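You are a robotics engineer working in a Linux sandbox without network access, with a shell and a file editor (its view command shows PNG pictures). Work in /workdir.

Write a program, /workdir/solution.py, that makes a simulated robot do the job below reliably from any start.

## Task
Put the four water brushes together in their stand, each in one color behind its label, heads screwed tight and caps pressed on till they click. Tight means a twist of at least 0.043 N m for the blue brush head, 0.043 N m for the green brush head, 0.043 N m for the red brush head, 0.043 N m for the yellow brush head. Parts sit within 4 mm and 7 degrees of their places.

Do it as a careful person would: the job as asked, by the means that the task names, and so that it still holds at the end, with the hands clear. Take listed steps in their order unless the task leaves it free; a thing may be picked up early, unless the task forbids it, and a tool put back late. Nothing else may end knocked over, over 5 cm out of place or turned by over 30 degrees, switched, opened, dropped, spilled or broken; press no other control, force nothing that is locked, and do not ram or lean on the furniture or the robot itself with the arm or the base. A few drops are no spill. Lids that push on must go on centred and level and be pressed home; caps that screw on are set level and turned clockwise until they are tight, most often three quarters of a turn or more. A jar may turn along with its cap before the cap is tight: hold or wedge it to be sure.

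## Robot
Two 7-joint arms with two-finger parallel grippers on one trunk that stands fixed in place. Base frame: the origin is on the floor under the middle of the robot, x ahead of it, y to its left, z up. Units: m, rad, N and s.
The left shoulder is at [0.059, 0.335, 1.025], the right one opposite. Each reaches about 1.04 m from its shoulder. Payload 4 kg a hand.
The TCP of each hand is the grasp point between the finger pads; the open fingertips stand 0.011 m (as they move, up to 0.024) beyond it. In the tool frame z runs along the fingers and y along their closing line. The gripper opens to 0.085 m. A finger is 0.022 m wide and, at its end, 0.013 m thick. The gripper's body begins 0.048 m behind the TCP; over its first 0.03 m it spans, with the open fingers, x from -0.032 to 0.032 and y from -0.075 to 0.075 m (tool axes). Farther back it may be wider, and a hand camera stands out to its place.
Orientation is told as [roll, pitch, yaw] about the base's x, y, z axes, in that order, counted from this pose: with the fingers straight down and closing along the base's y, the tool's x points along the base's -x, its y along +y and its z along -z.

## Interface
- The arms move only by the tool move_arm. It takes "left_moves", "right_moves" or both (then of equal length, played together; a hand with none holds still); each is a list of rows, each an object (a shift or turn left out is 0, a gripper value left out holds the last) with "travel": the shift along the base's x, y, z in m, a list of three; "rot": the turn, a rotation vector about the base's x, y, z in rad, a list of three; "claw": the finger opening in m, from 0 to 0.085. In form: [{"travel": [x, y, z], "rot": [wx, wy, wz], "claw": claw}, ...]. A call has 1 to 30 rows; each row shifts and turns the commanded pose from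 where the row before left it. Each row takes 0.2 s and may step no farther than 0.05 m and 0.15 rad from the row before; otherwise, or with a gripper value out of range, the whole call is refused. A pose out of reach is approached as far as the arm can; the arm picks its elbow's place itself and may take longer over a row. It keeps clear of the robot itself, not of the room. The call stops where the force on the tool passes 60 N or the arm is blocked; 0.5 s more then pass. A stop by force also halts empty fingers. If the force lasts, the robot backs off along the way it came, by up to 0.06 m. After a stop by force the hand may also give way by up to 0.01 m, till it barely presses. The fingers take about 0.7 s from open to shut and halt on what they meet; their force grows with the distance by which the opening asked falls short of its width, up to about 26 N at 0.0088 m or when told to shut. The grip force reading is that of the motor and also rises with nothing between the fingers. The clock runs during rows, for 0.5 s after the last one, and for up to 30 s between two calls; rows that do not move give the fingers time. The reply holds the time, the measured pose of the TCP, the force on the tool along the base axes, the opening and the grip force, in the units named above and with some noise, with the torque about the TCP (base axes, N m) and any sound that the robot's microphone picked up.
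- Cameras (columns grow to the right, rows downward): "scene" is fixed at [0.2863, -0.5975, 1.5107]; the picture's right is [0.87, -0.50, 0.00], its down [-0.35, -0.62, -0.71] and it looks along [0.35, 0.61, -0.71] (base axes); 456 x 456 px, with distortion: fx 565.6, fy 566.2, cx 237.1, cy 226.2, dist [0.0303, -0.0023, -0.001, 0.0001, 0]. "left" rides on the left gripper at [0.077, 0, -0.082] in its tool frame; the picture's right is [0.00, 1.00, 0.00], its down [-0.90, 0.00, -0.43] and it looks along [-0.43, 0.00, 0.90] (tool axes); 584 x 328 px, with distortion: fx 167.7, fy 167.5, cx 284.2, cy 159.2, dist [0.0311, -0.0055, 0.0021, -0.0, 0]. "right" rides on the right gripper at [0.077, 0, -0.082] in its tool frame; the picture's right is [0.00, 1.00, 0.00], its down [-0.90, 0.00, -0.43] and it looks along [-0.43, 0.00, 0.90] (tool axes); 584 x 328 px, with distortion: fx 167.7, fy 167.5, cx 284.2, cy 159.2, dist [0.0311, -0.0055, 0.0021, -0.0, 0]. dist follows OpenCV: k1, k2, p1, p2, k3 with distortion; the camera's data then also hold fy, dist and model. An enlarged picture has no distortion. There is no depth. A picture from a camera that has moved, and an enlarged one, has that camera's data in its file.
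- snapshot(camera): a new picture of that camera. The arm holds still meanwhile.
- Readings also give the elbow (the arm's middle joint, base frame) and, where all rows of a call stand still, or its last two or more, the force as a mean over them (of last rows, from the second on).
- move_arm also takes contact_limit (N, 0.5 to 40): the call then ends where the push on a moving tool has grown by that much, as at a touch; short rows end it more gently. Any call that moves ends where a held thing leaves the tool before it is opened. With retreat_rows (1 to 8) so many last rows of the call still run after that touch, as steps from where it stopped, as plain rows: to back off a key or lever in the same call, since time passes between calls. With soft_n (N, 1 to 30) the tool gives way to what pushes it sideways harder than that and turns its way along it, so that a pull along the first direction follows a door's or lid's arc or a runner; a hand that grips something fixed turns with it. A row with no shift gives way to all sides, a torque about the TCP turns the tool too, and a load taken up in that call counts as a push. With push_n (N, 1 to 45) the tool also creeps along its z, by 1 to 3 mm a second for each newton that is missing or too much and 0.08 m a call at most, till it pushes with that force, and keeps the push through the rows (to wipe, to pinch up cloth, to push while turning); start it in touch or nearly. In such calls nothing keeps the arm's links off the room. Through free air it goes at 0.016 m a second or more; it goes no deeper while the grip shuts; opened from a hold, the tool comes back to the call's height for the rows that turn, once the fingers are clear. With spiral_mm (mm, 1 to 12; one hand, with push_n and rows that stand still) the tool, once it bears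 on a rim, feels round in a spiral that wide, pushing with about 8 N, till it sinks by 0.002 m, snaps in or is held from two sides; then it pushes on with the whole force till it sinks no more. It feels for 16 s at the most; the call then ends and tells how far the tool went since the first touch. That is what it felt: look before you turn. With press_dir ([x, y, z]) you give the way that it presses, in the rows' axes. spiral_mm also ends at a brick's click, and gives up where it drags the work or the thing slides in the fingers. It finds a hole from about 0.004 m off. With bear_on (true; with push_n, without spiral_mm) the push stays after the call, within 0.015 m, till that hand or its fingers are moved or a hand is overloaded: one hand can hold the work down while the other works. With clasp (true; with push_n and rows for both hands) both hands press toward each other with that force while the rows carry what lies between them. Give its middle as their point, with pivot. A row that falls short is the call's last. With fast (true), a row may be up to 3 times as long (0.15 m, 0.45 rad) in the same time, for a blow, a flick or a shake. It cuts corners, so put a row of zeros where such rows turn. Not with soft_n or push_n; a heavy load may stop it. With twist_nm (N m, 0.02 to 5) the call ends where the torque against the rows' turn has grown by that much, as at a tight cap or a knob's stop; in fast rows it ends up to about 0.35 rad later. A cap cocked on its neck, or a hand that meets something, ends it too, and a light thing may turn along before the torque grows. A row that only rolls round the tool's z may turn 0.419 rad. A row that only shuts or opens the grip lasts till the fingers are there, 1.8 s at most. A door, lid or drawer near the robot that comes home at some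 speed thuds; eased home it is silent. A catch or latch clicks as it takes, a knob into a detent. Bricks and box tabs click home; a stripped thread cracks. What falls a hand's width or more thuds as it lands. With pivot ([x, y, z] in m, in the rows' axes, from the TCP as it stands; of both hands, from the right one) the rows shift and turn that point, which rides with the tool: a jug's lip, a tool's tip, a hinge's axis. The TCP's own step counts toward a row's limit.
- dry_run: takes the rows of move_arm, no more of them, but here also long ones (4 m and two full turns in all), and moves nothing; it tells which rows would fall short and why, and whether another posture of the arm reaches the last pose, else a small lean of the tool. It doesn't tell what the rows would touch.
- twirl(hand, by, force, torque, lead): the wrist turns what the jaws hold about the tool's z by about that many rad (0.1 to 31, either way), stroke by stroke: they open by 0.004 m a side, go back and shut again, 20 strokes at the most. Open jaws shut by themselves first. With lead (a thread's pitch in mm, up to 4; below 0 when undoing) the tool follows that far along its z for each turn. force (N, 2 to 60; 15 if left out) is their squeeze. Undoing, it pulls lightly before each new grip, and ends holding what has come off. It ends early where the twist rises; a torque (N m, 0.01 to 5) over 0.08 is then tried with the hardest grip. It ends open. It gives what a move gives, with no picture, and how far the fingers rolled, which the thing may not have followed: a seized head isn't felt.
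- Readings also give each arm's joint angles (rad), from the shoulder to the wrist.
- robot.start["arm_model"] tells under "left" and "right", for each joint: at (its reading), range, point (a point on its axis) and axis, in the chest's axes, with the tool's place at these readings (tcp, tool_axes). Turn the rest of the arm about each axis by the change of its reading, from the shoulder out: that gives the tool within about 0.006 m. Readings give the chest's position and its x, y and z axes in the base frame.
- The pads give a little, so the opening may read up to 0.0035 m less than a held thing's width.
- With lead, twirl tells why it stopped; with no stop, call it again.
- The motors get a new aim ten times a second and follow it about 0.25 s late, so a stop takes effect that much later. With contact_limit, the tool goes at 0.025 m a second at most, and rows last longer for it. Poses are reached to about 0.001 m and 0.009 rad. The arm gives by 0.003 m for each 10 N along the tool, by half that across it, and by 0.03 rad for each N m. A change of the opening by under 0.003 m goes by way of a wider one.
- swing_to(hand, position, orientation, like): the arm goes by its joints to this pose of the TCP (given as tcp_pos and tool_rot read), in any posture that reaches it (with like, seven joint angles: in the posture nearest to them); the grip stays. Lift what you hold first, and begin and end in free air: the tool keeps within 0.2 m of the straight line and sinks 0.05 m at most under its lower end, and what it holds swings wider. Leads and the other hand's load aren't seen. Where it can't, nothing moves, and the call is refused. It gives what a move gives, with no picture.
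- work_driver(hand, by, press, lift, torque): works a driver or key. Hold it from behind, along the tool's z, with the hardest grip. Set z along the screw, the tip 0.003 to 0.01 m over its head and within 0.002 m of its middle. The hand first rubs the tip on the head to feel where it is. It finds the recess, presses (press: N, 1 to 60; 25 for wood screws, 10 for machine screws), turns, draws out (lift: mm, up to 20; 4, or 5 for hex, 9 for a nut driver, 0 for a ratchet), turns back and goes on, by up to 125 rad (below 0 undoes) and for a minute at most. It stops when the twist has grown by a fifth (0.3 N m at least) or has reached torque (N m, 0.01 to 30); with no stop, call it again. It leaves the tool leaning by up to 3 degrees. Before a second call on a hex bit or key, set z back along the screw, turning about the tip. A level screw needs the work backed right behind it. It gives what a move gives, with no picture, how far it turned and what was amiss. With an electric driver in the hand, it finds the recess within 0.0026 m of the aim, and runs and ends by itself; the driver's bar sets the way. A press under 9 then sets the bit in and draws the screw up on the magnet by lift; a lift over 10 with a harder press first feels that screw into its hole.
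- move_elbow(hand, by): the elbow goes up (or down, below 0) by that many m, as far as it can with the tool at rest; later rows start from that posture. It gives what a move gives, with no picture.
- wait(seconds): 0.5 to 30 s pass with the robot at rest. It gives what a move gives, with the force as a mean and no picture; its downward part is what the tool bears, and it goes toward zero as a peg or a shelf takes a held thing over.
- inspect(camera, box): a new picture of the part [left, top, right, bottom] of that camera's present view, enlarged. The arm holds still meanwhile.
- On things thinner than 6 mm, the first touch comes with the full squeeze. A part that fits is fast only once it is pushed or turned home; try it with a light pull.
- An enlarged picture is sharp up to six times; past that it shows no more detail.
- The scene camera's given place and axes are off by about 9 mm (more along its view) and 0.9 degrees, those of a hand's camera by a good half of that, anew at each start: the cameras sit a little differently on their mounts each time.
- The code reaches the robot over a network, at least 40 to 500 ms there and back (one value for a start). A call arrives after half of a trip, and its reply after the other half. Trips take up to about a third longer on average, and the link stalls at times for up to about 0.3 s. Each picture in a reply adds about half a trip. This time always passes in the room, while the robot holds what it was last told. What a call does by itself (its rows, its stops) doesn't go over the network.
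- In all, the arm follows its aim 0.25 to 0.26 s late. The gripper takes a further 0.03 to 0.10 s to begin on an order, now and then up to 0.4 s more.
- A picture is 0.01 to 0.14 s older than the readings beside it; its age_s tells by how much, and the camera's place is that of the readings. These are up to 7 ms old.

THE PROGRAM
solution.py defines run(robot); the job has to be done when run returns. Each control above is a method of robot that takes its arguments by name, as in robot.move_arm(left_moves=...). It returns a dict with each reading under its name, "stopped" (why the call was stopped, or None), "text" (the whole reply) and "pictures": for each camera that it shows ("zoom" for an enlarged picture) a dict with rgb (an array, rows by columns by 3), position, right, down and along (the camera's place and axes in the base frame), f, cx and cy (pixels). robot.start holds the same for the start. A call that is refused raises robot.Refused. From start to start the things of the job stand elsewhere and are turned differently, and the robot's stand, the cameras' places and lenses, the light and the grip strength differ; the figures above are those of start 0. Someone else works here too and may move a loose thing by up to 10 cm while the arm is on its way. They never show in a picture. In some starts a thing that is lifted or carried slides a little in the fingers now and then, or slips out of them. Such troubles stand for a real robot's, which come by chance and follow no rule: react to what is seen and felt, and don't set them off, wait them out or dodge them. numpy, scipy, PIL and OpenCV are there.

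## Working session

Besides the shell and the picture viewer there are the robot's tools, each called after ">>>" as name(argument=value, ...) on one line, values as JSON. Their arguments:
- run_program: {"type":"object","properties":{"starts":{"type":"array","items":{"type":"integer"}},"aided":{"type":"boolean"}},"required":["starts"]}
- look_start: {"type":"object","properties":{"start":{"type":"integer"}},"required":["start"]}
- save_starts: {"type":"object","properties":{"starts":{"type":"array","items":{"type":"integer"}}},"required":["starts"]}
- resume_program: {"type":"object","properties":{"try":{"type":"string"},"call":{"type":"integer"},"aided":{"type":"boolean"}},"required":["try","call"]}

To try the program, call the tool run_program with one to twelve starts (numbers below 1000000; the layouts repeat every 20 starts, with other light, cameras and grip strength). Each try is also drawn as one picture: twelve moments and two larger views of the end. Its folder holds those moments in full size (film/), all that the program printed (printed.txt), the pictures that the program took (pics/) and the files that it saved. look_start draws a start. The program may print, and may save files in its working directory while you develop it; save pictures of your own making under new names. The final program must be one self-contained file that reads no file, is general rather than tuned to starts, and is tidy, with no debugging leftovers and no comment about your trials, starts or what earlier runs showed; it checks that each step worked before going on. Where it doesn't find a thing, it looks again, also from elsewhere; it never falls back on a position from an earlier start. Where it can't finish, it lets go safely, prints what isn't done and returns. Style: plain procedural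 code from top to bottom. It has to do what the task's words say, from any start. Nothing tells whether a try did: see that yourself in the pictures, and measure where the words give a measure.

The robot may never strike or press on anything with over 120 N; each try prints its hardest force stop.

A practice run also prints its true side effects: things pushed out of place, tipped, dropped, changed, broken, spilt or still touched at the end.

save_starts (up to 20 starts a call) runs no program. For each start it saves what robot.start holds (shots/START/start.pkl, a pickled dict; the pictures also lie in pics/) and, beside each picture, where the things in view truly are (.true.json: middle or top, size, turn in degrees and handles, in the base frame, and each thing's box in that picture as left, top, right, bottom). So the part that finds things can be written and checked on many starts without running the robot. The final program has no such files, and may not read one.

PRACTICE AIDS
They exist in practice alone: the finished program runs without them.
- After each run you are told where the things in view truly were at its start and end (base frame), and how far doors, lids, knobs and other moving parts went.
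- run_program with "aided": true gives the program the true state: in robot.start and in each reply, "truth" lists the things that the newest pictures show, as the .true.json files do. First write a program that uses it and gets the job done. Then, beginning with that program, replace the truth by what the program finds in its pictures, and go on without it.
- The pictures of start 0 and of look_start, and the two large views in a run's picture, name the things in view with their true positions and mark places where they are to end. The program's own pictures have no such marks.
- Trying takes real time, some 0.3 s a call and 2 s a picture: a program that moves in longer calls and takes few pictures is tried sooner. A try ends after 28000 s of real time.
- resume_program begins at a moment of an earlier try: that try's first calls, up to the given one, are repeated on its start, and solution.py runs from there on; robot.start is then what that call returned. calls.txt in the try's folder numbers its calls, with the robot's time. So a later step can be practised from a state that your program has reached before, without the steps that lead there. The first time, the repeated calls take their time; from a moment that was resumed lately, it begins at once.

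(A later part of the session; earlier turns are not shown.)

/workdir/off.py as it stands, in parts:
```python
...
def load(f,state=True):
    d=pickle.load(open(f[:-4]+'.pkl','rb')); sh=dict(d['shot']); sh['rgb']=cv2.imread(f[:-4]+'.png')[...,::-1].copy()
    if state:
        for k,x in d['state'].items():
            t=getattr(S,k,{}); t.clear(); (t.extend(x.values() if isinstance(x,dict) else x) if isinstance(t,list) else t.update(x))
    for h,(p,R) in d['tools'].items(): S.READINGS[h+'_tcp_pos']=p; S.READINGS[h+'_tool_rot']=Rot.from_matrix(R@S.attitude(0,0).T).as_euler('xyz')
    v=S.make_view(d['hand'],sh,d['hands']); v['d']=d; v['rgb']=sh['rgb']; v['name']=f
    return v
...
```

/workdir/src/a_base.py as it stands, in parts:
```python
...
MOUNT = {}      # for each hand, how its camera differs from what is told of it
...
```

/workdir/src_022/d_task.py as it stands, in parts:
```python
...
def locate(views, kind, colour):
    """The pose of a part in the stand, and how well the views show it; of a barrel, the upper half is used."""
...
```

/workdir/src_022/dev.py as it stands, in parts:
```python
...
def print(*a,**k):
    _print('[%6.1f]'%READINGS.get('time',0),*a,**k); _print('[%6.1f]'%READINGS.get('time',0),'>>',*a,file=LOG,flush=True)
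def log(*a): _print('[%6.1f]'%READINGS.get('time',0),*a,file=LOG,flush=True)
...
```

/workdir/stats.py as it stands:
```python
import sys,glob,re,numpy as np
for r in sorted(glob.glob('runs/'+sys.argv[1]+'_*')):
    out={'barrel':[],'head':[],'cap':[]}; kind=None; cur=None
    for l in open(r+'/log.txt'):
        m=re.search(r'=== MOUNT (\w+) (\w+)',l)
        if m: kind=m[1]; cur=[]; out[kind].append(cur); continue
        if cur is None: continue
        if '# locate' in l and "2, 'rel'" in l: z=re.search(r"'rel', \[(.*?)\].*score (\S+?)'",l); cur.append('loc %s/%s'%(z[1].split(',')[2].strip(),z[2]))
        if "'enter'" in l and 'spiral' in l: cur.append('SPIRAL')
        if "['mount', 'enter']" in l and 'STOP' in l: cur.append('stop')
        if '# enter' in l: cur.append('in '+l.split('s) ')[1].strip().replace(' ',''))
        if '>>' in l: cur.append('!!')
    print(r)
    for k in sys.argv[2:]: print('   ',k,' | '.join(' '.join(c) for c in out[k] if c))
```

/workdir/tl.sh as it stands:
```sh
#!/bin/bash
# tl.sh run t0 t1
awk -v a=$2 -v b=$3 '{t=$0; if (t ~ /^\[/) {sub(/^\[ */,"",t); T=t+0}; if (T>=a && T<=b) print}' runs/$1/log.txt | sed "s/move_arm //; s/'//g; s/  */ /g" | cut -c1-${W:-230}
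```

```bash
cd /workdir && W=230 ./tl.sh 022_start43 820 960 | cut -c1-260 | head -90
```

```text
[ 822.1] 418 [fetch, close_on] right 6 {contact_limit: 4} p [ 0.4821 -0.196 0.8004] yaw -190 tilt -8 F [0.4, 0.9, 0.3] M [0.0, 0.0, 0.01] w 0.0312 j [0.4, 0.6, 0.0, 2.0, 0.1, 0.4, -0.6] 
[ 823.5] 419 [close_on, set_opening] right 1 {} p [ 0.482 -0.1959 0.8003] yaw -190 tilt -8 F [-0.1, 1.2, 1.1] M [0.0, -0.02, 0.01] w 0.0156 j [0.4, 0.6, 0.0, 2.0, 0.1, 0.4, -0.6] 
[ 825.1] 420 [mount, fetch] right 4 {} p [ 0.4815 -0.195 0.831 ] yaw -190 tilt -8 F [-0.1, 0.0, 0.6] M [0.03, -0.01, -0.03] w 0.0156 j [0.4, 0.5, 0.0, 2.0, 0.1, 0.5, -0.6] 
[ 826.5] 421 swing_to [swing_between, swing] left 0 {} p [0.5257 0.0902 0.9457] yaw -60 tilt 60 F [0.9, -0.8, -0.2] M [0.01, -0.02, 0.03] w 0.0326 j [0.0, 0.5, 0.0, 2.2, -1.9, 0.9, -0.4] 
[ 828.2] 422 [aim, travel] right 3 {} p [ 0.4817 -0.1957 0.9213] yaw -190 tilt -8 F [0.2, 1.2, 0.0] M [0.01, -0.02, 0.01] w 0.0156 j [0.4, 0.4, -0.0, 1.8, 0.1, 0.8, -0.6] 
[ 832.1] 423 swing_to [swing_between, swing] right 0 {} p [ 0.5101 -0.1369 0.9202] yaw -129 tilt -1 F [-0.1, -0.3, 0.3] M [0.01, 0.0, -0.02] w 0.0156 j [0.4, 0.5, -0.0, 1.6, 0.1, 1.0, 0.4] 
[ 836.2] 424 swing_to [swing_between, swing] right 0 {} p [ 0.5394 -0.0783 0.9205] yaw -66 tilt -1 F [0.7, 0.5, 0.6] M [0.02, -0.01, -0.01] w 0.0156 j [0.5, 0.7, -0.0, 1.3, 0.0, 1.2, 1.5] 
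[ 840.2] 425 swing_to [swing_between, swing] right 0 {} p [ 0.5684 -0.019 0.9197] yaw -2 tilt -8 F [0.0, 0.4, -0.1] M [-0.02, 0.03, -0.01] w 0.0156 j [0.5, 0.9, -0.0, 0.9, -0.1, 1.5, 2.6] 
[ 841.4] 426 [aim, travel] right 1 {contact_limit: 6} p [ 0.5681 -0.0191 0.9082] yaw -2 tilt -8 F [-0.8, -0.5, 0.3] M [0.0, 0.03, -0.04] w 0.0156 j [0.5, 0.9, -0.0, 0.9, -0.1, 1.4, 2.6] 
[ 842.7] 427 wait [picture, picture] right 0 {seconds: 0.5} p [ 0.5681 -0.0191 0.9085] yaw -2 tilt -8 F [-0.1, 0.5, -0.3] M [-0.02, 0.02, 0.02] w 0.0156 j [0.5, 0.9, -0.0, 0.9, -0.1, 1.4, 2.6] 
[ 842.7] 428 inspect [picture, picture] left {camera: left, box: [122, 27, 387, 175]} 
[ 842.7] VIEW v064_aim_left skew [0.4, 0.6, -0.3]
[ 842.7] # colour_share (0.0s) (4, 0.91)
[ 842.7] # colour_share (0.0s) (4, 0.84)
[ 842.7] # fit_stand (0.2s) (True, [0.91, 0.85], [555.6, 9.4, 802.1], -82.52, [0.555, 0.01, 0.781], -83.0)
[ 844.5] 429 wait [picture, picture] left 0 {seconds: 0.5} p [0.5256 0.0907 0.9456] yaw -60 tilt 60 F [0.4, -0.6, 0.4] M [0.0, 0.01, 0.0] w 0.0326 j [0.0, 0.5, 0.0, 2.2, -1.9, 0.9, -0.4] 
[ 844.5] 430 inspect [picture, picture] right {camera: right, box: [232, 158, 333, 214]} 
[ 844.5] VIEW v065_measure_grip_right skew [1.4, 0.4, 0.8]
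[ 844.5] # measure_grip head red shift [0.9, -0.2, -0.2] turn 0.3 score 0.71 0.51 bottom [565.2, -19.1, 876.5] true ([0.566, -0.019, 0.903], [0.876, 0.93], 0, 92.0)
[ 844.5] # locate (0.3s) (barrel, red, 2, rel, [0.0, 0.4, -0.7], lean, [0.6, -0.0], score 0.66)
[ 846.6] 431 [mount, aim] right 2 {contact_limit: 4} p [ 0.5699 -0.0198 0.8955] yaw -2 tilt -8 F [0.5, 0.8, 0.4] M [0.01, 0.02, 0.0] w 0.0156 j [0.5, 0.9, -0.0, 0.9, -0.1, 1.4, 2.6] 
[ 846.6] # aim (1.1s) (mouth, [567.4, -19.4, 861.3], bottom-mouth, [-0.5, -0.5, 2.2], yaws, 358, 168)
[ 849.4] 432 [enter, press] right 10 {push_n: 4} p [ 0.5706 -0.0192 0.8924] yaw -2 tilt -8 F [-0.8, -0.4, 3.8] M [-0.05, 0.05, -0.01] w 0.0156 j [0.5, 0.9, -0.0, 0.9, -0.1, 1.4, 2.6] 
[ 849.4] # press (0.0s) [1.3, 0.1, 6.4]
[ 866.5] 433 [enter, press] right 2 {push_n: 8, spiral_mm: 3} p [ 0.5686 -0.0187 0.8927] yaw -4 tilt -7 F [1.2, -1.4, 6.6] M [-0.1, -0.1, 0.03] w 0.0149 j [0.5, 0.9, -0.1, 1.0, -0.0, 1.4, 2.6] [the right tool went since the first 
[ 866.5] # press (0.0s) [-0.4, 0.7, 6.7]
[ 867.9] 434 [mount, enter] right 3 {} p [ 0.5665 -0.0191 0.9006] yaw -3 tilt -8 F [2.2, -0.7, -3.9] M [-0.11, -0.2, -0.06] w 0.0149 j [0.5, 0.9, -0.1, 1.0, -0.0, 1.4, 2.6] 
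[ 869.1] 435 wait [picture, picture] right 0 {seconds: 0.5} p [ 0.5665 -0.0181 0.9015] yaw -3 tilt -8 F [0.1, 0.3, 0.3] M [-0.03, 0.01, -0.01] w 0.0149 j [0.5, 0.9, -0.1, 0.9, -0.0, 1.4, 2.6] 
[ 869.1] 436 inspect [picture, picture] left {camera: left, box: [122, 27, 386, 175]} 
[ 869.1] VIEW v066_enter_left skew [0.2, 0.5, -0.3]
[ 869.1] # locate (0.1s) (barrel, red, 1, rel, [0.6, -0.2, -1.6], lean, [0.4, -0.4], score 0.58)
[ 869.1] >> red head: it did not go into its place
[ 869.1] === MOUNT head red 1
[ 871.2] 437 [look, travel] left 2 {} p [0.5267 0.0899 0.9983] yaw -60 tilt 60 F [0.1, -0.3, 0.0] M [0.01, 0.01, -0.03] w 0.0326 j [0.0, 0.4, -0.0, 2.2, -1.7, 0.8, -0.7] 
[ 875.0] 438 swing_to [swing_between, swing] left 0 {} p [0.2864 0.0728 0.8855] yaw -107 tilt 27 F [-0.7, -1.1, -0.9] M [0.02, 0.02, 0.0] w 0.0326 j [0.4, 0.4, 0.0, 2.2, -0.7, 0.8, -1.2] 
[ 878.9] 439 swing_to [swing_between, swing] left 0 {} p [0.3159 0.1729 0.8622] yaw -139 tilt -13 F [-0.7, 0.3, -0.1] M [0.03, -0.01, -0.02] w 0.0326 j [0.8, 0.4, 0.0, 2.1, 0.3, 0.8, -1.7] 
[ 882.9] 440 swing_to [swing_between, swing] left 0 {} p [0.4286 0.0075 0.9629] yaw -180 tilt -50 F [0.3, 0.6, -0.1] M [0.03, -0.02, -0.02] w 0.0326 j [1.2, 0.4, -0.0, 2.1, 1.4, 0.8, -2.3] 
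[ 887.1] 441 [look, travel] left 5 {contact_limit: 6} p [0.4273 0.0064 0.8756] yaw -180 tilt -50 F [0.4, -0.3, -0.2] M [0.02, 0.02, -0.03] w 0.0326 j [1.2, 0.6, 0.0, 2.2, 1.6, 0.8, -2.7] 
[ 888.4] 442 wait [picture, picture] left 0 {seconds: 0.5} p [0.4273 0.0063 0.8759] yaw -180 tilt -50 F [0.7, 0.6, -0.1] M [0.0, -0.04, 0.03] w 0.0326 j [1.2, 0.6, 0.0, 2.2, 1.6, 0.8, -2.7] 
[ 888.4] 443 inspect [picture, picture] left {camera: left, box: [191, 23, 420, 151]} 
[ 888.4] VIEW v067_check_stack_left skew [0.6, 0.0, -0.1]
[ 888.4] # colour_share (0.0s) (4, 0.88)
[ 888.4] # fit_stand (0.1s) (True, [0.9], [556.0, 9.6, 802.1], -82.65, [0.555, 0.01, 0.781], -83.0)
[ 888.4] # locate (0.1s) (barrel, red, 1, rel, [0.0, -1.6, 2.8], lean, [-1.0, 0.8], score 0.61)
[ 892.1] 444 [look, travel] left 4 {} p [0.4275 0.0089 1.0082] yaw -180 tilt -50 F [-0.3, 0.6, 0.0] M [-0.01, 0.02, -0.04] w 0.0326 j [1.1, 0.3, -0.1, 2.0, 1.2, 0.9, -2.1] 
[ 896.0] 445 swing_to [swing_between, swing] left 0 {} p [0.3032 0.1255 0.8994] yaw -144 tilt -9 F [0.0, 0.5, 1.2] M [-0.04, 0.02, 0.01] w 0.0326 j [0.8, 0.3, -0.0, 2.1, 0.2, 0.8, -1.7] 
[ 899.8] 446 swing_to [swing_between, swing] left 0 {} p [0.2727 0.0348 0.9332] yaw -107 tilt 30 F [0.2, 0.4, 0.0] M [0.04, -0.03, 0.04] w 0.0326 j [0.5, 0.2, -0.0, 2.2, -0.8, 0.8, -1.2] 
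[ 903.5] 447 swing_to [swing_between, swing] left 0 {} p [0.4619 0.0456 1.0443] yaw -60 tilt 60 F [-0.1, 0.2, 0.3] M [-0.03, -0.02, 0.0] w 0.0326 j [0.2, 0.2, 0.1, 2.3, -1.7, 0.7, -0.8] 
[ 908.2] 448 [look, travel] left 5 {contact_limit: 6} p [0.4627 0.0447 0.9464] yaw -60 tilt 60 F [0.9, 1.0, -0.3] M [-0.03, 0.02, 0.0] w 0.0326 j [0.2, 0.5, 0.1, 2.4, -2.1, 0.9, -0.3] 
[ 909.2] 449 [aim, travel] right 1 {} p [ 0.5661 -0.0179 0.9191] yaw -3 tilt -8 F [0.6, -0.7, -1.1] M [-0.02, 0.01, 0.0] w 0.0149 j [0.5, 0.9, -0.1, 0.9, -0.0, 1.5, 2.6] 
[ 910.3] 450 swing_to [swing_between, swing] right 0 {} p [ 0.5695 -0.0192 0.9193] yaw -3 tilt -8 F [-0.3, -0.1, 0.1] M [0.01, 0.0, 0.02] w 0.0149 j [0.5, 0.9, -0.0, 0.9, -0.1, 1.5, 2.6] 
[ 911.5] 451 [aim, travel] right 1 {contact_limit: 6} p [ 0.5702 -0.0196 0.9087] yaw -3 tilt -8 F [0.4, 0.0, 0.8] M [-0.01, 0.01, 0.03] w 0.0149 j [0.5, 0.9, -0.0, 0.9, -0.1, 1.4, 2.6] 
[ 912.7] 452 wait [picture, picture] right 0 {seconds: 0.5} p [ 0.5703 -0.0198 0.9087] yaw -3 tilt -8 F [0.1, 1.2, 0.1] M [0.0, -0.01, 0.02] w 0.0149 j [0.5, 0.9, -0.0, 0.9, -0.1, 1.4, 2.6] 
[ 912.7] 453 inspect [picture, picture] left {camera: left, box: [182, 18, 462, 175]} 
[ 912.7] VIEW v068_aim_left skew [0.4, 0.6, -0.2]
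[ 912.7] # colour_share (0.0s) (4, 0.88)
[ 912.7] # colour_share (0.0s) (4, 0.82)
[ 912.7] # fit_stand (0.2s) (True, [0.89, 0.79], [556.0, 9.6, 802.1], -82.66, [0.555, 0.01, 0.781], -83.0)
[ 914.5] 454 wait [picture, picture] left 0 {seconds: 0.5} p [0.4627 0.0448 0.9465] yaw -60 tilt 60 F [0.6, -0.7, 0.0] M [-0.01, 0.01, -0.03] w 0.0326 j [0.2, 0.5, 0.1, 2.4, -2.1, 0.9, -0.3] 
[ 914.5] 455 inspect [picture, picture] right {camera: right, box: [232, 157, 333, 213]} 
[ 914.5] VIEW v069_measure_grip_right skew [1.8, 0.6, 0.6]
[ 914.5] # measure_grip head red shift [-0.8, 0.1, 1.3] turn -2.1 score 0.79 0.53 bottom [568.0, -19.8, 875.4] true ([0.567, -0.02, 0.903], [0.876, 0.93], 2, 101.0)
[ 914.5] # locate (0.2s) (barrel, red, 2, rel, [0.3, 0.0, -1.4], lean, [0.3, 0.1], score 0.66)
[ 916.5] 456 [mount, aim] right 2 {contact_limit: 4} p [ 0.57 -0.0184 0.8951] yaw -3 tilt -10 F [0.0, 0.1, 0.3] M [-0.02, 0.02, 0.0] w 0.0149 j [0.5, 0.9, -0.0, 0.9, -0.1, 1.5, 2.6] 
[ 917.4] 457 [aim, settle] right 1 {} p [ 0.5705 -0.0197 0.8955] yaw -3 tilt -10 F [-0.8, -0.6, -0.5] M [-0.01, -0.01, -0.01] w 0.0149 j [0.5, 0.9, -0.0, 0.9, -0.1, 1.5, 2.6] 
[ 917.4] # aim (2.1s) (mouth, [567.2, -19.4, 860.5], bottom-mouth, [-0.0, -0.3, 1.7], yaws, 357, 167)
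[ 920.2] 458 [enter, press] right 10 {push_n: 4} p [ 0.5709 -0.0192 0.8926] yaw -3 tilt -10 F [-0.8, -0.1, 6.2] M [-0.05, 0.08, 0.01] w 0.0149 j [0.5, 0.9, -0.0, 0.9, -0.1, 1.5, 2.6] 
[ 920.2] # press (0.0s) [0.7, 0.1, 5.4]
[ 937.2] 459 [enter, press] right 2 {push_n: 8, spiral_mm: 3} p [ 0.5687 -0.0191 0.8923] yaw -3 tilt -9 F [1.8, 0.2, 7.5] M [0.04, -0.13, -0.01] w 0.0149 j [0.5, 0.9, -0.1, 0.9, -0.0, 1.4, 2.6] [the right tool went since the first
[ 937.2] # press (0.0s) [-1.0, 0.3, 5.0]
[ 937.2] # enter (0.0s) [-1.4, 0.4, -1.5]
[ 942.8] 460 [screw, swivel] right 23 {pivot: [-0.0029, 0.0001, -0.0333], twist_nm: 0.086, push_n: 2.5} p [ 0.5608 -0.0181 0.8916] yaw -193 tilt -10 F [1.3, 0.7, 2.0] M [0.06, -0.08, -0.03] w 0.0149 j [1.0, 0.8, 0.7, 1.4, -0.5, 1.
[ 942.8] # swivel (0.0s) [-2.7, 0.6, 4.4]
[ 943.9] 461 [screw, set_opening] right 1 {} p [ 0.5613 -0.0192 0.8903] yaw -193 tilt -10 F [-0.3, -0.2, 0.3] M [0.01, 0.0, -0.03] w 0.0311 j [1.0, 0.8, 0.7, 1.4, -0.5, 1.0, -0.5] 
[ 947.8] 462 [screw, swivel] right 9 {pivot: [0.0045, 0.0002, -0.0319], fast: True} p [ 0.5701 -0.0188 0.8901] yaw -3 tilt -10 F [0.0, -0.6, 0.6] M [-0.01, -0.01, -0.02] w 0.0311 j [0.2, 1.1, -1.0, 0.9, 0.7, 1.6, 2.2] 
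[ 947.8] # swivel (0.0s) None
[ 948.8] 463 [screw, settle] right 1 {} p [ 0.5696 -0.0174 0.8909] yaw -3 tilt -10 F [-0.9, 0.9, -0.5] M [0.0, -0.01, -0.01] w 0.0311 j [0.2, 1.1, -1.0, 0.9, 0.7, 1.6, 2.2] 
[ 949.7] 464 [screw, settle] right 1 {} p [ 0.5691 -0.0191 0.8921] yaw -3 tilt -10 F [-0.8, 0.3, 0.2] M [0.02, 0.02, 0.0] w 0.0311 j [0.2, 1.1, -1.0, 0.9, 0.7, 1.6, 2.2] 
[ 951.1] 465 [screw, set_opening] right 1 {} p [ 0.5692 -0.019 0.8923] yaw -3 tilt -10 F [-0.1, -0.6, -0.1] M [-0.02, 0.0, -0.02] w 0.0157 j [0.2, 1.1, -1.0, 0.9, 0.7, 1.6, 2.2] 
[ 956.6] 466 [screw, swivel] right 23 {pivot: [-0.0032, 0.0001, -0.0332], twist_nm: 0.086, push_n: 2.5} p [ 0.5628 -0.0182 0.8911] yaw -193 tilt -10 F [0.8, -0.6, 3.4] M [-0.03, -0.09, 0.02] w 0.0157 j [0.6, 0.7, -0.1, 1.3, 0.2, 1
[ 956.6] # swivel (0.0s) [-0.7, 0.6, 3.9]
[ 957.8] 467 [screw, set_opening] right 1 {} p [ 0.5626 -0.0181 0.8899] yaw -192 tilt -10 F [-0.5, -0.6, 0.1] M [-0.01, 0.0, 0.01] w 0.0311 j [0.6, 0.7, -0.1, 1.3, 0.2, 1.0, -0.9] 
```

```bash
cd /workdir && W=200 ./tl.sh 022_start47 0 160 | grep -v "wait \|inspect" | cut -c1-200 | head -60; python stats.py 022 head 2>&1 | tail -60 | cut -c1-200
```

```text
[ 1.3] 1 [get_bearings, set_opening] left 1 {} p [0.4484 0.0993 1.1043] yaw 0 tilt -0 F [0.4, 0.0, 0.7] M [0.03, 0.01, -0.02] w 0.033 j [0.2, 0.4, -0.5, 1.3, 0.2, 1.6, 2.5] 
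[ 2.9] 2 [get_bearings, set_opening] right 1 {} p [ 0.4993 -0.3199 1.0276] yaw 0 tilt -0 F [0.7, 0.0, -0.3] M [-0.01, 0.01, -0.01] w 0.0332 j [-0.7, 0.6, -1.2, 1.5, 0.5, 1.4, 2.6] 
[ 4.5] 3 swing_to [raise_elbow, swing] right 0 {} p [ 0.4988 -0.3196 1.028 ] yaw 0 tilt -0 F [-1.7, 0.1, -0.5] M [-0.03, -0.01, -0.01] w 0.0332 j [-0.6, 0.5, -0.9, 1.5, 0.4, 1.4, 2.8] 
[ 6.1] 4 swing_to [raise_elbow, swing] right 0 {} p [ 0.499 -0.3194 1.028 ] yaw 0 tilt 0 F [0.2, 0.0, 0.6] M [0.03, -0.04, 0.02] w 0.0332 j [-0.5, 0.4, -0.7, 1.5, 0.3, 1.3, 2.8] 
[ 7.8] 5 swing_to [raise_elbow, swing] right 0 {} p [ 0.4993 -0.3198 1.0278] yaw 0 tilt 0 F [0.3, 0.8, -0.5] M [-0.01, 0.01, 0.01] w 0.0332 j [-0.3, 0.4, -0.5, 1.5, 0.2, 1.3, 3.0] 
[ 9.4] 6 swing_to [raise_elbow, swing] right 0 {} p [ 0.4993 -0.3198 1.0277] yaw 0 tilt 0 F [-0.7, -0.7, -0.1] M [-0.01, 0.01, 0.01] w 0.0332 j [-0.1, 0.3, -0.2, 1.5, 0.1, 1.3, 3.0] 
[ 10.6] 7 swing_to [raise_elbow, swing] right 0 {} p [ 0.4993 -0.3199 1.0277] yaw 0 tilt -0 F [0.4, -0.1, 0.0] M [0.0, 0.02, -0.01] w 0.0332 j [-0.1, 0.3, -0.2, 1.5, 0.1, 1.3, 3.1] 
[ 17.0] 8 swing_to [swing_between, swing] right 0 {} p [ 0.4603 -0.38 0.9799] yaw -120 tilt -0 F [0.1, -1.0, -0.7] M [-0.03, 0.01, 0.0] w 0.0332 j [-0.1, 0.3, 0.0, 1.7, -0.0, 1.1, 1.2] 
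[ 18.7] 9 swing_to [raise_elbow, swing] left 0 {} p [0.4482 0.0991 1.1038] yaw 0 tilt -0 F [0.5, -0.5, -0.2] M [0.0, 0.01, 0.03] w 0.033 j [0.4, 0.3, -0.3, 1.3, 0.1, 1.5, 2.5] 
[ 20.2] 10 swing_to [raise_elbow, swing] left 0 {} p [0.4482 0.0991 1.1039] yaw 0 tilt -0 F [-0.4, 0.1, -0.9] M [0.0, -0.02, 0.01] w 0.033 j [0.5, 0.3, -0.0, 1.3, 0.0, 1.5, 2.6] 
[ 22.3] 11 swing_to [swing_between, swing] left 0 {} p [0.5004 0.05 1.0592] yaw 10 tilt 15 F [-0.2, 0.0, -0.3] M [0.01, 0.0, 0.0] w 0.033 j [0.7, 0.4, 0.0, 1.4, 0.2, 1.2, 2.2] 
[ 23.6] VIEW v001_find_stand_left skew [-0.1, 0.9, 0.1]
[ 28.3] 14 swing_to [swing_between, swing] left 0 {} p [ 0.4263 -0.036 0.9286] yaw 20 tilt 35 F [0.6, -0.4, -0.8] M [0.0, 0.0, -0.02] w 0.033 j [1.1, 0.6, -0.0, 1.7, 0.8, 1.0, 1.2] 
[ 29.6] VIEW v002_calibration_views_left skew [-0.4, 0.6, -0.3]
[ 33.1] 17 swing_to [swing_between, swing] left 0 {} p [0.3895 0.046 0.8817] yaw 57 tilt 4 F [-0.2, 0.3, 0.3] M [-0.02, -0.01, 0.03] w 0.033 j [0.7, 0.5, -0.1, 1.8, 0.1, 0.8, 1.3] 
[ 36.1] 18 swing_to [swing_between, swing] left 0 {} p [0.4285 0.0703 0.9084] yaw -260 tilt -22 F [0.6, 0.2, 1.3] M [0.0, 0.03, 0.01] w 0.033 j [0.4, 0.4, 0.0, 2.0, -0.6, 0.7, 1.4] 
[ 37.5] VIEW v003_calibration_views_left skew [0.4, 1.3, 0.3]
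[ 44.3] 21 swing_to [swing_between, swing] left 0 {} p [0.3647 0.098 0.8568] yaw -221 tilt -5 F [0.0, -0.5, 0.9] M [0.02, 0.01, 0.01] w 0.033 j [0.8, 0.4, 0.0, 2.1, 0.4, 0.6, -0.4] 
[ 50.6] 22 swing_to [swing_between, swing] left 0 {} p [ 0.3398 -0.0098 0.8744] yaw -190 tilt -35 F [-0.3, 0.4, 0.0] M [-0.04, -0.02, -0.01] w 0.033 j [1.3, 0.4, 0.0, 2.2, 1.3, 0.5, -2.2] 
[ 51.9] VIEW v004_calibration_views_left skew [-0.1, 0.9, -0.1]
[ 55.6] 25 swing_to [swing_between, swing] left 0 {} p [0.4108 0.0204 0.9155] yaw -175 tilt -26 F [-0.1, -0.5, -0.1] M [-0.02, -0.01, -0.02] w 0.033 j [1.0, 0.5, -0.0, 1.8, 0.7, 0.9, -1.5] 
[ 58.6] 26 swing_to [swing_between, swing] left 0 {} p [ 0.3957 -0.0286 0.9671] yaw -180 tilt -0 F [-0.2, -0.1, 0.4] M [0.06, 0.02, -0.01] w 0.033 j [0.8, 0.5, 0.0, 1.5, 0.0, 1.2, -0.8] 
[ 60.0] VIEW v005_calibration_views_left skew [0.9, 1.1, 0.0]
[ 64.7] 29 swing_to [swing_between, swing] left 0 {} p [0.4487 0.0071 0.917 ] yaw -95 tilt 45 F [0.4, -0.7, 0.2] M [-0.04, 0.02, 0.03] w 0.033 j [0.2, 0.6, -0.0, 1.9, -1.1, 0.9, -0.9] 
[ 66.0] VIEW v006_calibration_views_left skew [0.4, 1.9, -0.3]
[ 68.7] 32 swing_to [swing_between, swing] left 0 {} p [0.4455 0.1358 0.9495] yaw -90 tilt 60 F [0.1, -0.8, -0.7] M [-0.01, 0.04, -0.03] w 0.033 j [-0.2, 0.6, 0.0, 2.0, -1.1, 1.2, -0.6] 
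[ 70.1] VIEW v007_calibration_views_left skew [0.7, 1.9, -0.4]
[ 76.8] 35 swing_to [swing_between, swing] left 0 {} p [0.4072 0.1074 0.9435] yaw -231 tilt -5 F [-0.1, 1.0, 0.2] M [0.05, -0.01, 0.03] w 0.033 j [0.2, 0.5, -0.0, 1.7, -0.5, 1.2, 0.8] 
[ 81.9] 36 swing_to [swing_between, swing] left 0 {} p [0.4999 0.0502 1.0598] yaw 10 tilt 15 F [0.4, -0.6, -0.5] M [0.0, 0.04, -0.01] w 0.033 j [0.7, 0.4, -0.0, 1.4, 0.2, 1.2, 2.2] 
[ 83.2] VIEW v008_find_stand_left skew [-0.1, 1.0, 0.1]
[ 85.5] 39 swing_to [swing_between, swing] left 0 {} p [0.56 0.1305 1.0597] yaw 10 tilt 15 F [-0.4, 0.2, -0.5] M [-0.02, 0.01, 0.01] w 0.033 j [0.5, 0.4, 0.0, 1.3, 0.2, 1.2, 2.5] 
[ 86.8] VIEW v009_find_stand_left skew [-0.1, 0.9, 0.2]
[ 89.7] 42 swing_to [swing_between, swing] left 0 {} p [ 0.4199 -0.0003 1.0605] yaw 10 tilt 15 F [0.0, 0.5, -0.1] M [-0.01, -0.04, 0.0] w 0.033 j [0.9, 0.3, -0.0, 1.4, 0.3, 1.2, 2.0] 
[ 91.0] VIEW v010_find_stand_left skew [-0.4, 0.9, -0.2]
[ 95.2] 45 swing_to [swing_between, swing] left 0 {} p [ 0.3695 -0.0682 0.9291] yaw 20 tilt 35 F [0.1, -0.6, -0.5] M [-0.02, 0.02, 0.02] w 0.033 j [1.3, 0.6, 0.0, 1.6, 0.7, 1.1, 1.1] 
[ 96.5] VIEW v011_calibration_views_left skew [-0.6, 0.6, 0.2]
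[ 99.9] 48 swing_to [swing_between, swing] left 0 {} p [0.3317 0.0094 0.8836] yaw 56 tilt 3 F [0.9, -0.1, -0.5] M [0.0, -0.01, 0.0] w 0.033 j [0.9, 0.4, -0.0, 1.9, 0.1, 0.8, 1.2] 
[ 102.8] 49 swing_to [swing_between, swing] left 0 {} p [0.3725 0.039 0.908 ] yaw -260 tilt -22 F [-0.3, 0.8, -0.7] M [0.0, 0.0, -0.01] w 0.033 j [0.5, 0.3, -0.0, 2.1, -0.5, 0.6, 1.3] 
[ 104.1] VIEW v012_calibration_views_left skew [0.6, 1.2, 0.6]
[ 110.7] 52 swing_to [swing_between, swing] left 0 {} p [0.2981 0.0518 0.8631] yaw -224 tilt -5 F [0.6, -0.2, 0.0] M [-0.03, -0.02, -0.01] w 0.033 j [1.0, 0.4, 0.0, 2.1, 0.2, 0.6, -0.4] 
[ 116.7] 53 swing_to [swing_between, swing] left 0 {} p [ 0.2837 -0.0414 0.8895] yaw -190 tilt -35 F [-0.2, 0.6, 0.1] M [0.01, 0.0, 0.0] w 0.033 j [1.4, 0.4, 0.0, 2.1, 1.1, 0.7, -2.1] 
[ 118.2] 54 [calibration_views, travel] left 1 {contact_limit: 6} p [ 0.283 -0.0414 0.8746] yaw -190 tilt -35 F [-0.7, -0.3, -0.6] M [0.02, 0.01, 0.02] w 0.033 j [1.4, 0.5, 0.0, 2.2, 1.1, 0.6, -2.2] 
[ 119.5] VIEW v013_calibration_views_left skew [0.0, 1.1, 0.2]
[ 124.7] 57 swing_to [swing_between, swing] left 0 {} p [ 0.3388 -0.0601 0.968 ] yaw -180 tilt -0 F [-0.1, 0.5, 0.5] M [-0.03, -0.01, 0.01] w 0.033 j [0.9, 0.5, -0.0, 1.5, 0.0, 1.2, -1.0] 
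[ 126.0] VIEW v014_calibration_views_left skew [0.7, 0.8, 0.4]
[ 129.4] 60 swing_to [swing_between, swing] left 0 {} p [ 0.3125 -0.057 0.9279] yaw -143 tilt 28 F [0.3, 0.8, 0.2] M [-0.03, 0.02, -0.02] w 0.033 j [0.6, 0.5, -0.0, 1.8, -0.6, 1.0, -0.9] 
[ 132.2] 61 swing_to [swing_between, swing] left 0 {} p [ 0.3924 -0.0255 0.917 ] yaw -95 tilt 45 F [-0.1, -0.4, 0.6] M [0.01, 0.0, 0.01] w 0.033 j [0.4, 0.5, -0.0, 2.0, -1.2, 0.8, -0.9] 
[ 133.6] VIEW v015_calibration_views_left skew [0.3, 1.9, -0.5]
[ 136.4] 64 swing_to [swing_between, swing] left 0 {} p [0.3891 0.1035 0.9487] yaw -90 tilt 60 F [0.0, 0.2, 0.5] M [0.01, -0.02, -0.01] w 0.033 j [-0.1, 0.5, 0.0, 2.2, -1.2, 1.2, -0.5] 
[ 137.7] VIEW v016_calibration_views_left skew [0.7, 1.9, -0.3]
[ 139.5] 67 [calibration_views, travel] left 1 {} p [0.3894 0.1037 0.9698] yaw -90 tilt 60 F [-0.4, 0.6, -0.3] M [0.01, -0.04, -0.01] w 0.033 j [-0.1, 0.5, 0.0, 2.2, -1.2, 1.2, -0.5] 
[ 144.0] 68 swing_to [swing_between, swing] left 0 {} p [0.2055 0.2852 0.861 ] yaw -186 tilt 29 F [0.3, 0.3, -1.0] M [0.06, 0.01, -0.03] w 0.033 j [0.3, 0.4, -0.0, 2.3, 0.0, 1.0, -0.2] 
[ 148.6] 69 swing_to [swing_between, swing] left 0 {} p [0.4204 0.2798 0.9044] yaw 67 tilt 34 F [0.7, -0.3, -0.4] M [0.0, 0.01, -0.03] w 0.033 j [0.7, 0.4, -0.0, 2.4, 1.2, 0.8, 0.0] 
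[ 153.1] 70 swing_to [swing_between, swing] left 0 {} p [ 0.3494 -0.065 0.9599] yaw -40 tilt 55 F [0.3, -0.9, 0.2] M [-0.02, -0.02, -0.02] w 0.033 j [1.2, 0.3, 0.0, 2.4, 2.4, 0.6, 0.3] 
[ 155.5] 71 [calibration_views, travel] left 2 {contact_limit: 6} p [ 0.3484 -0.0654 0.9243] yaw -40 tilt 55 F [0.3, 0.3, -0.8] M [-0.01, 0.02, -0.04] w 0.033 j [1.2, 0.4, -0.0, 2.5, 2.5, 0.8, 0.2] 
[ 156.8] VIEW v017_calibration_views_left skew [-0.5, 1.7, -0.3]
[ 156.8] # calibrate (3.9s) (left, [-3.8, 0.3, -12.1, 2.4, -5.4, -2.6, -2.7], [410.4, -70.7, 802.1], -92.66, [blue, green, red, yellow])
runs/022_start43
    head loc -0.1/0.75 in [0.4,0.4,-1.6] | loc -0.0/0.65 in [0.2,0.2,-1.7] | loc -0.7/0.66 SPIRAL !! | loc -1.4/0.66 SPIRAL in [-1.4,0.4,-1.5] | loc 0.3/0.60 in [0.6,0.5,-2.2]
runs/022_start44
    head loc -0.5/0.76 in [-0.4,0.2,-2.3] | loc -0.8/0.68 in [0.9,-0.1,-2.0] | loc -0.5/0.65 in [-0.4,0.5,-2.0] | loc -0.4/0.68 in [0.7,-0.4,-1.9]
runs/022_start45
    head loc 0.2/0.72 in [-0.0,1.0,-2.3] | loc -0.7/0.72 in [0.5,0.7,-1.7] | loc -0.9/0.75 in [0.3,0.4,-1.7] | loc -0.6/0.72 SPIRAL in [-1.2,-1.8,-2.0]
runs/022_start47
    head loc 0.0/0.77 in [1.0,0.9,-1.7] | loc -0.4/0.63 SPIRAL in [-0.9,2.3,-2.4] | loc -0.1/0.65 SPIRAL in [-0.1,2.8,-2.2] | loc -0.8/0.66 SPIRAL in [-1.1,3.0,-2.9]
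runs/022_start51
    head loc -0.3/0.71 in [0.4,0.2,-2.1] | loc -0.0/0.74 in [0.8,-0.1,-2.2] | loc 0.1/0.72 in [0.0,0.5,-2.4] | loc 0.5/0.70 in [-0.0,0.5,-3.1]
runs/022_start52
    head loc -0.0/0.78 in [0.5,0.9,-1.6] | loc -0.3/0.73 in [0.3,0.6,-1.8] | loc 0.0/0.70 in [0.1,0.3,-2.0] | loc -0.2/0.59 in [0.5,0.7,-2.0]
runs/022_start53
    head loc -0.1/0.78 in [-0.0,-0.1,-2.1] | loc -0.4/0.69 in [0.5,0.5,-2.5] | loc -0.4/0.72 in [-0.0,0.5,-2.0] | loc -0.4/0.67 in [0.6,-0.4,-1.8]
runs/022_start54
    head loc -0.4/0.73 in [0.2,-0.9,-1.7] | loc -0.4/0.68 in [-0.4,0.8,-2.2] | loc -0.2/0.65 in [-0.1,0.4,-2.1] | loc 0.1/0.57 in [-0.1,-0.0,-2.6]
runs/022_start55
    head loc -0.4/0.72 in [0.1,0.5,-2.4] | loc -0.5/0.72 in [0.6,0.1,-2.4] | loc -0.5/0.74 in [0.2,-0.1,-2.2] | loc -0.9/0.68 SPIRAL in [-2.1,0.0,-1.9]
runs/022_start56
    head loc 0.3/0.77 in [0.1,0.1,-2.3] | loc -0.0/0.69 in [1.2,0.5,-1.5] | loc 0.1/0.67 in [-0.1,0.4,-1.5] | loc 0.4/0.72 in [0.1,0.2,-1.9]
runs/022_start57
    head loc -0.0/0.70 in [0.0,0.7,-1.8] | !! | loc -0.4/0.71 in [0.3,0.7,-1.8] | loc -0.3/0.75 in [-0.5,-0.1,-1.9] | loc 0.1/0.70 in [-0.7,-0.0,-2.2]
runs/022_start59
    head loc -0.5/0.77 in [-0.1,0.7,-1.9] | loc -0.5/0.73 in [-0.2,0.3,-1.9] | loc -0.1/0.77 in [0.1,1.1,-2.2] | loc -0.1/0.70 in [-0.1,0.1,-2.2]
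```

```bash
cd /workdir && cat > t4.py <<'EOF'
import re,glob,numpy as np,pickle
for d in sorted(glob.glob('runs/022_start47/v00[1-9]*.pkl')):
    p=pickle.load(open(d,'rb')); print(d[-34:],p['time'],p['truth'].get('water brush stand',{}).get('centre'))
rows=[]
for d in sorted(glob.glob('runs/02[02]_start*')+glob.glob('runs/019_start*')):
    L=open(d+'/log.txt').read().split('\n'); kind=None
    for i,l in enumerate(L):
        m=re.search(r'=== MOUNT (\w+) (\w+)',l)
        if m: kind=m.group(1); col=m.group(2)
        m=re.search(r"# measure_grip head.*bottom \[(.*?)\] true \(\[(.*?)\], \[(.*?)\]",l)
        if m: bz=float(m.group(1).split(',')[2]); tz=1000*float(m.group(3).split(',')[0])
        m=re.search(r"# locate.*'barrel', '\w+', 2, 'rel', \[(.*?)\]",l)
        if m: loc=float(m.group(1).split(',')[2])
        if kind=='head' and '# aim' in l:
            pr=[ [float(x) for x in re.search(r'\[([^\[]*?)\]$',k).group(1).split(',')] for k in L[i:i+6] if '# press' in k]
            if pr: rows.append((d[5:],col,loc,pr[0][2],pr[0][2]-8-loc,len(pr),pr[-1][2],bz-tz))
a=np.array([r[2:] for r in rows])
for r in rows:
    if r[5]>1: print(r)
print(len(a),'loc',a[:,0].mean(),a[:,0].std())
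ok=a[:,1]<7.0
print('rel seat',a[ok,1].mean(),a[ok,1].std(),'rel mouth',a[ok,2].mean(),a[ok,2].std(), ok.sum())
print(np.sort(a[:,1]).round(1)); print(np.sort(a[:,2]).round(1))
EOF
python t4.py
```

```text
2_start47/v001_find_stand_left.pkl 23.6 [0.466, -0.039, 0.781]
47/v002_calibration_views_left.pkl 29.6 [0.466, -0.039, 0.781]
47/v003_calibration_views_left.pkl 37.5 [0.466, -0.039, 0.781]
47/v004_calibration_views_left.pkl 51.9 [0.41, -0.07, 0.781]
47/v005_calibration_views_left.pkl 60.0 [0.41, -0.07, 0.781]
47/v006_calibration_views_left.pkl 66.0 [0.41, -0.07, 0.781]
47/v007_calibration_views_left.pkl 70.1 [0.41, -0.07, 0.781]
2_start47/v008_find_stand_left.pkl 83.2 [0.41, -0.07, 0.781]
2_start47/v009_find_stand_left.pkl 86.8 [0.41, -0.07, 0.781]
('019_start0', 'blue', 0.5, 8.4, -0.09999999999999964, 2, 4.9, 0.2999999999999545)
('019_start1', 'blue', -0.2, 6.6, -1.2000000000000004, 2, 5.0, 0.7999999999999545)
('019_start12', 'blue', -6.1, 6.8, 4.8999999999999995, 2, 7.4, 0.6000000000000227)
('019_start13', 'green', -0.2, 6.9, -0.8999999999999997, 2, 5.6, 1.2999999999999545)
('019_start14', 'green', -1.1, 5.7, -1.1999999999999997, 2, 3.0, -0.7000000000000455)
('020_start23', 'red', -0.7, 6.1, -1.2000000000000004, 2, 5.5, 0.2999999999999545)
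('020_start28', 'red', -0.8, 5.9, -1.2999999999999996, 2, 5.5, -0.2999999999999545)
('020_start32', 'green', -0.2, 8.9, 1.1000000000000003, 2, 6.1, 1.7000000000000455)
('020_start38', 'red', -0.1, 6.6, -1.3000000000000003, 2, 6.6, 0.7000000000000455)
('020_start40', 'blue', -0.3, 8.0, 0.3, 2, 7.7, 0.7000000000000455)
('022_start43', 'red', -0.7, 6.4, -0.8999999999999997, 2, 6.7, 0.5)
('022_start43', 'red', -1.4, 5.4, -1.1999999999999997, 2, 5.0, -0.6000000000000227)
('022_start45', 'yellow', -0.6, 6.4, -0.9999999999999997, 2, 5.3, 1.0)
('022_start47', 'green', -0.4, 7.2, -0.3999999999999998, 2, 5.2, 0.8999999999999773)
('022_start47', 'red', -0.1, 6.7, -1.1999999999999997, 2, 5.7, 0.20000000000004547)
('022_start47', 'yellow', -0.8, 6.6, -0.6000000000000003, 2, 4.3, 0.6000000000000227)
('022_start55', 'yellow', -0.9, 5.9, -1.1999999999999997, 2, 5.2, 0.7000000000000455)
146 loc -0.1910958904109589 0.5966712723463273
rel seat 5.9345070422535215 0.40438542740072697 rel mouth -1.8718309859154927 0.7145732694061065 142
[5.1 5.1 5.2 5.2 5.2 5.3 5.3 5.3 5.3 5.3 5.4 5.4 5.4 5.4 5.4 5.4 5.4 5.4
 5.5 5.5 5.5 5.5 5.5 5.5 5.5 5.6 5.6 5.6 5.6 5.6 5.6 5.6 5.6 5.6 5.6 5.6
 5.7 5.7 5.7 5.7 5.7 5.7 5.7 5.7 5.7 5.7 5.7 5.7 5.8 5.8 5.8 5.8 5.8 5.8
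 5.8 5.8 5.8 5.8 5.8 5.8 5.9 5.9 5.9 5.9 5.9 5.9 5.9 5.9 5.9 5.9 5.9 5.9
 5.9 5.9 5.9 5.9 5.9 5.9 6.  6.  6.  6.  6.  6.  6.  6.  6.  6.  6.  6.
 6.1 6.1 6.1 6.1 6.1 6.1 6.1 6.1 6.1 6.1 6.1 6.1 6.1 6.1 6.2 6.2 6.2 6.2
 6.2 6.2 6.3 6.3 6.3 6.3 6.3 6.3 6.3 6.3 6.4 6.4 6.4 6.4 6.4 6.4 6.5 6.5
 6.5 6.5 6.5 6.6 6.6 6.6 6.6 6.6 6.6 6.6 6.7 6.7 6.8 6.8 6.9 6.9 7.2 8.
 8.4 8.9]
[-3.1 -3.  -2.8 -2.7 -2.7 -2.7 -2.6 -2.6 -2.6 -2.5 -2.5 -2.5 -2.4 -2.4
 -2.4 -2.4 -2.4 -2.4 -2.4 -2.4 -2.3 -2.3 -2.3 -2.3 -2.3 -2.3 -2.3 -2.3
 -2.3 -2.3 -2.3 -2.3 -2.2 -2.2 -2.2 -2.2 -2.2 -2.2 -2.2 -2.2 -2.2 -2.2
 -2.2 -2.2 -2.2 -2.1 -2.1 -2.1 -2.1 -2.1 -2.1 -2.1 -2.1 -2.1 -2.1 -2.1
 -2.  -2.  -2.  -2.  -2.  -2.  -2.  -2.  -2.  -2.  -2.  -1.9 -1.9 -1.9
 -1.9 -1.9 -1.9 -1.9 -1.9 -1.9 -1.9 -1.9 -1.9 -1.9 -1.9 -1.9 -1.8 -1.8
 -1.8 -1.8 -1.8 -1.8 -1.8 -1.8 -1.8 -1.8 -1.8 -1.8 -1.7 -1.7 -1.7 -1.7
 -1.7 -1.7 -1.7 -1.7 -1.6 -1.6 -1.6 -1.6 -1.6 -1.6 -1.6 -1.6 -1.6 -1.6
 -1.6 -1.6 -1.6 -1.6 -1.6 -1.5 -1.5 -1.5 -1.5 -1.4 -1.4 -1.4 -1.4 -1.4
 -1.4 -1.3 -1.3 -1.3 -1.3 -1.2 -1.2 -1.2 -1.2 -1.2 -1.2 -1.  -0.9 -0.9
 -0.6 -0.4 -0.1  0.3  1.1  4.9]
```

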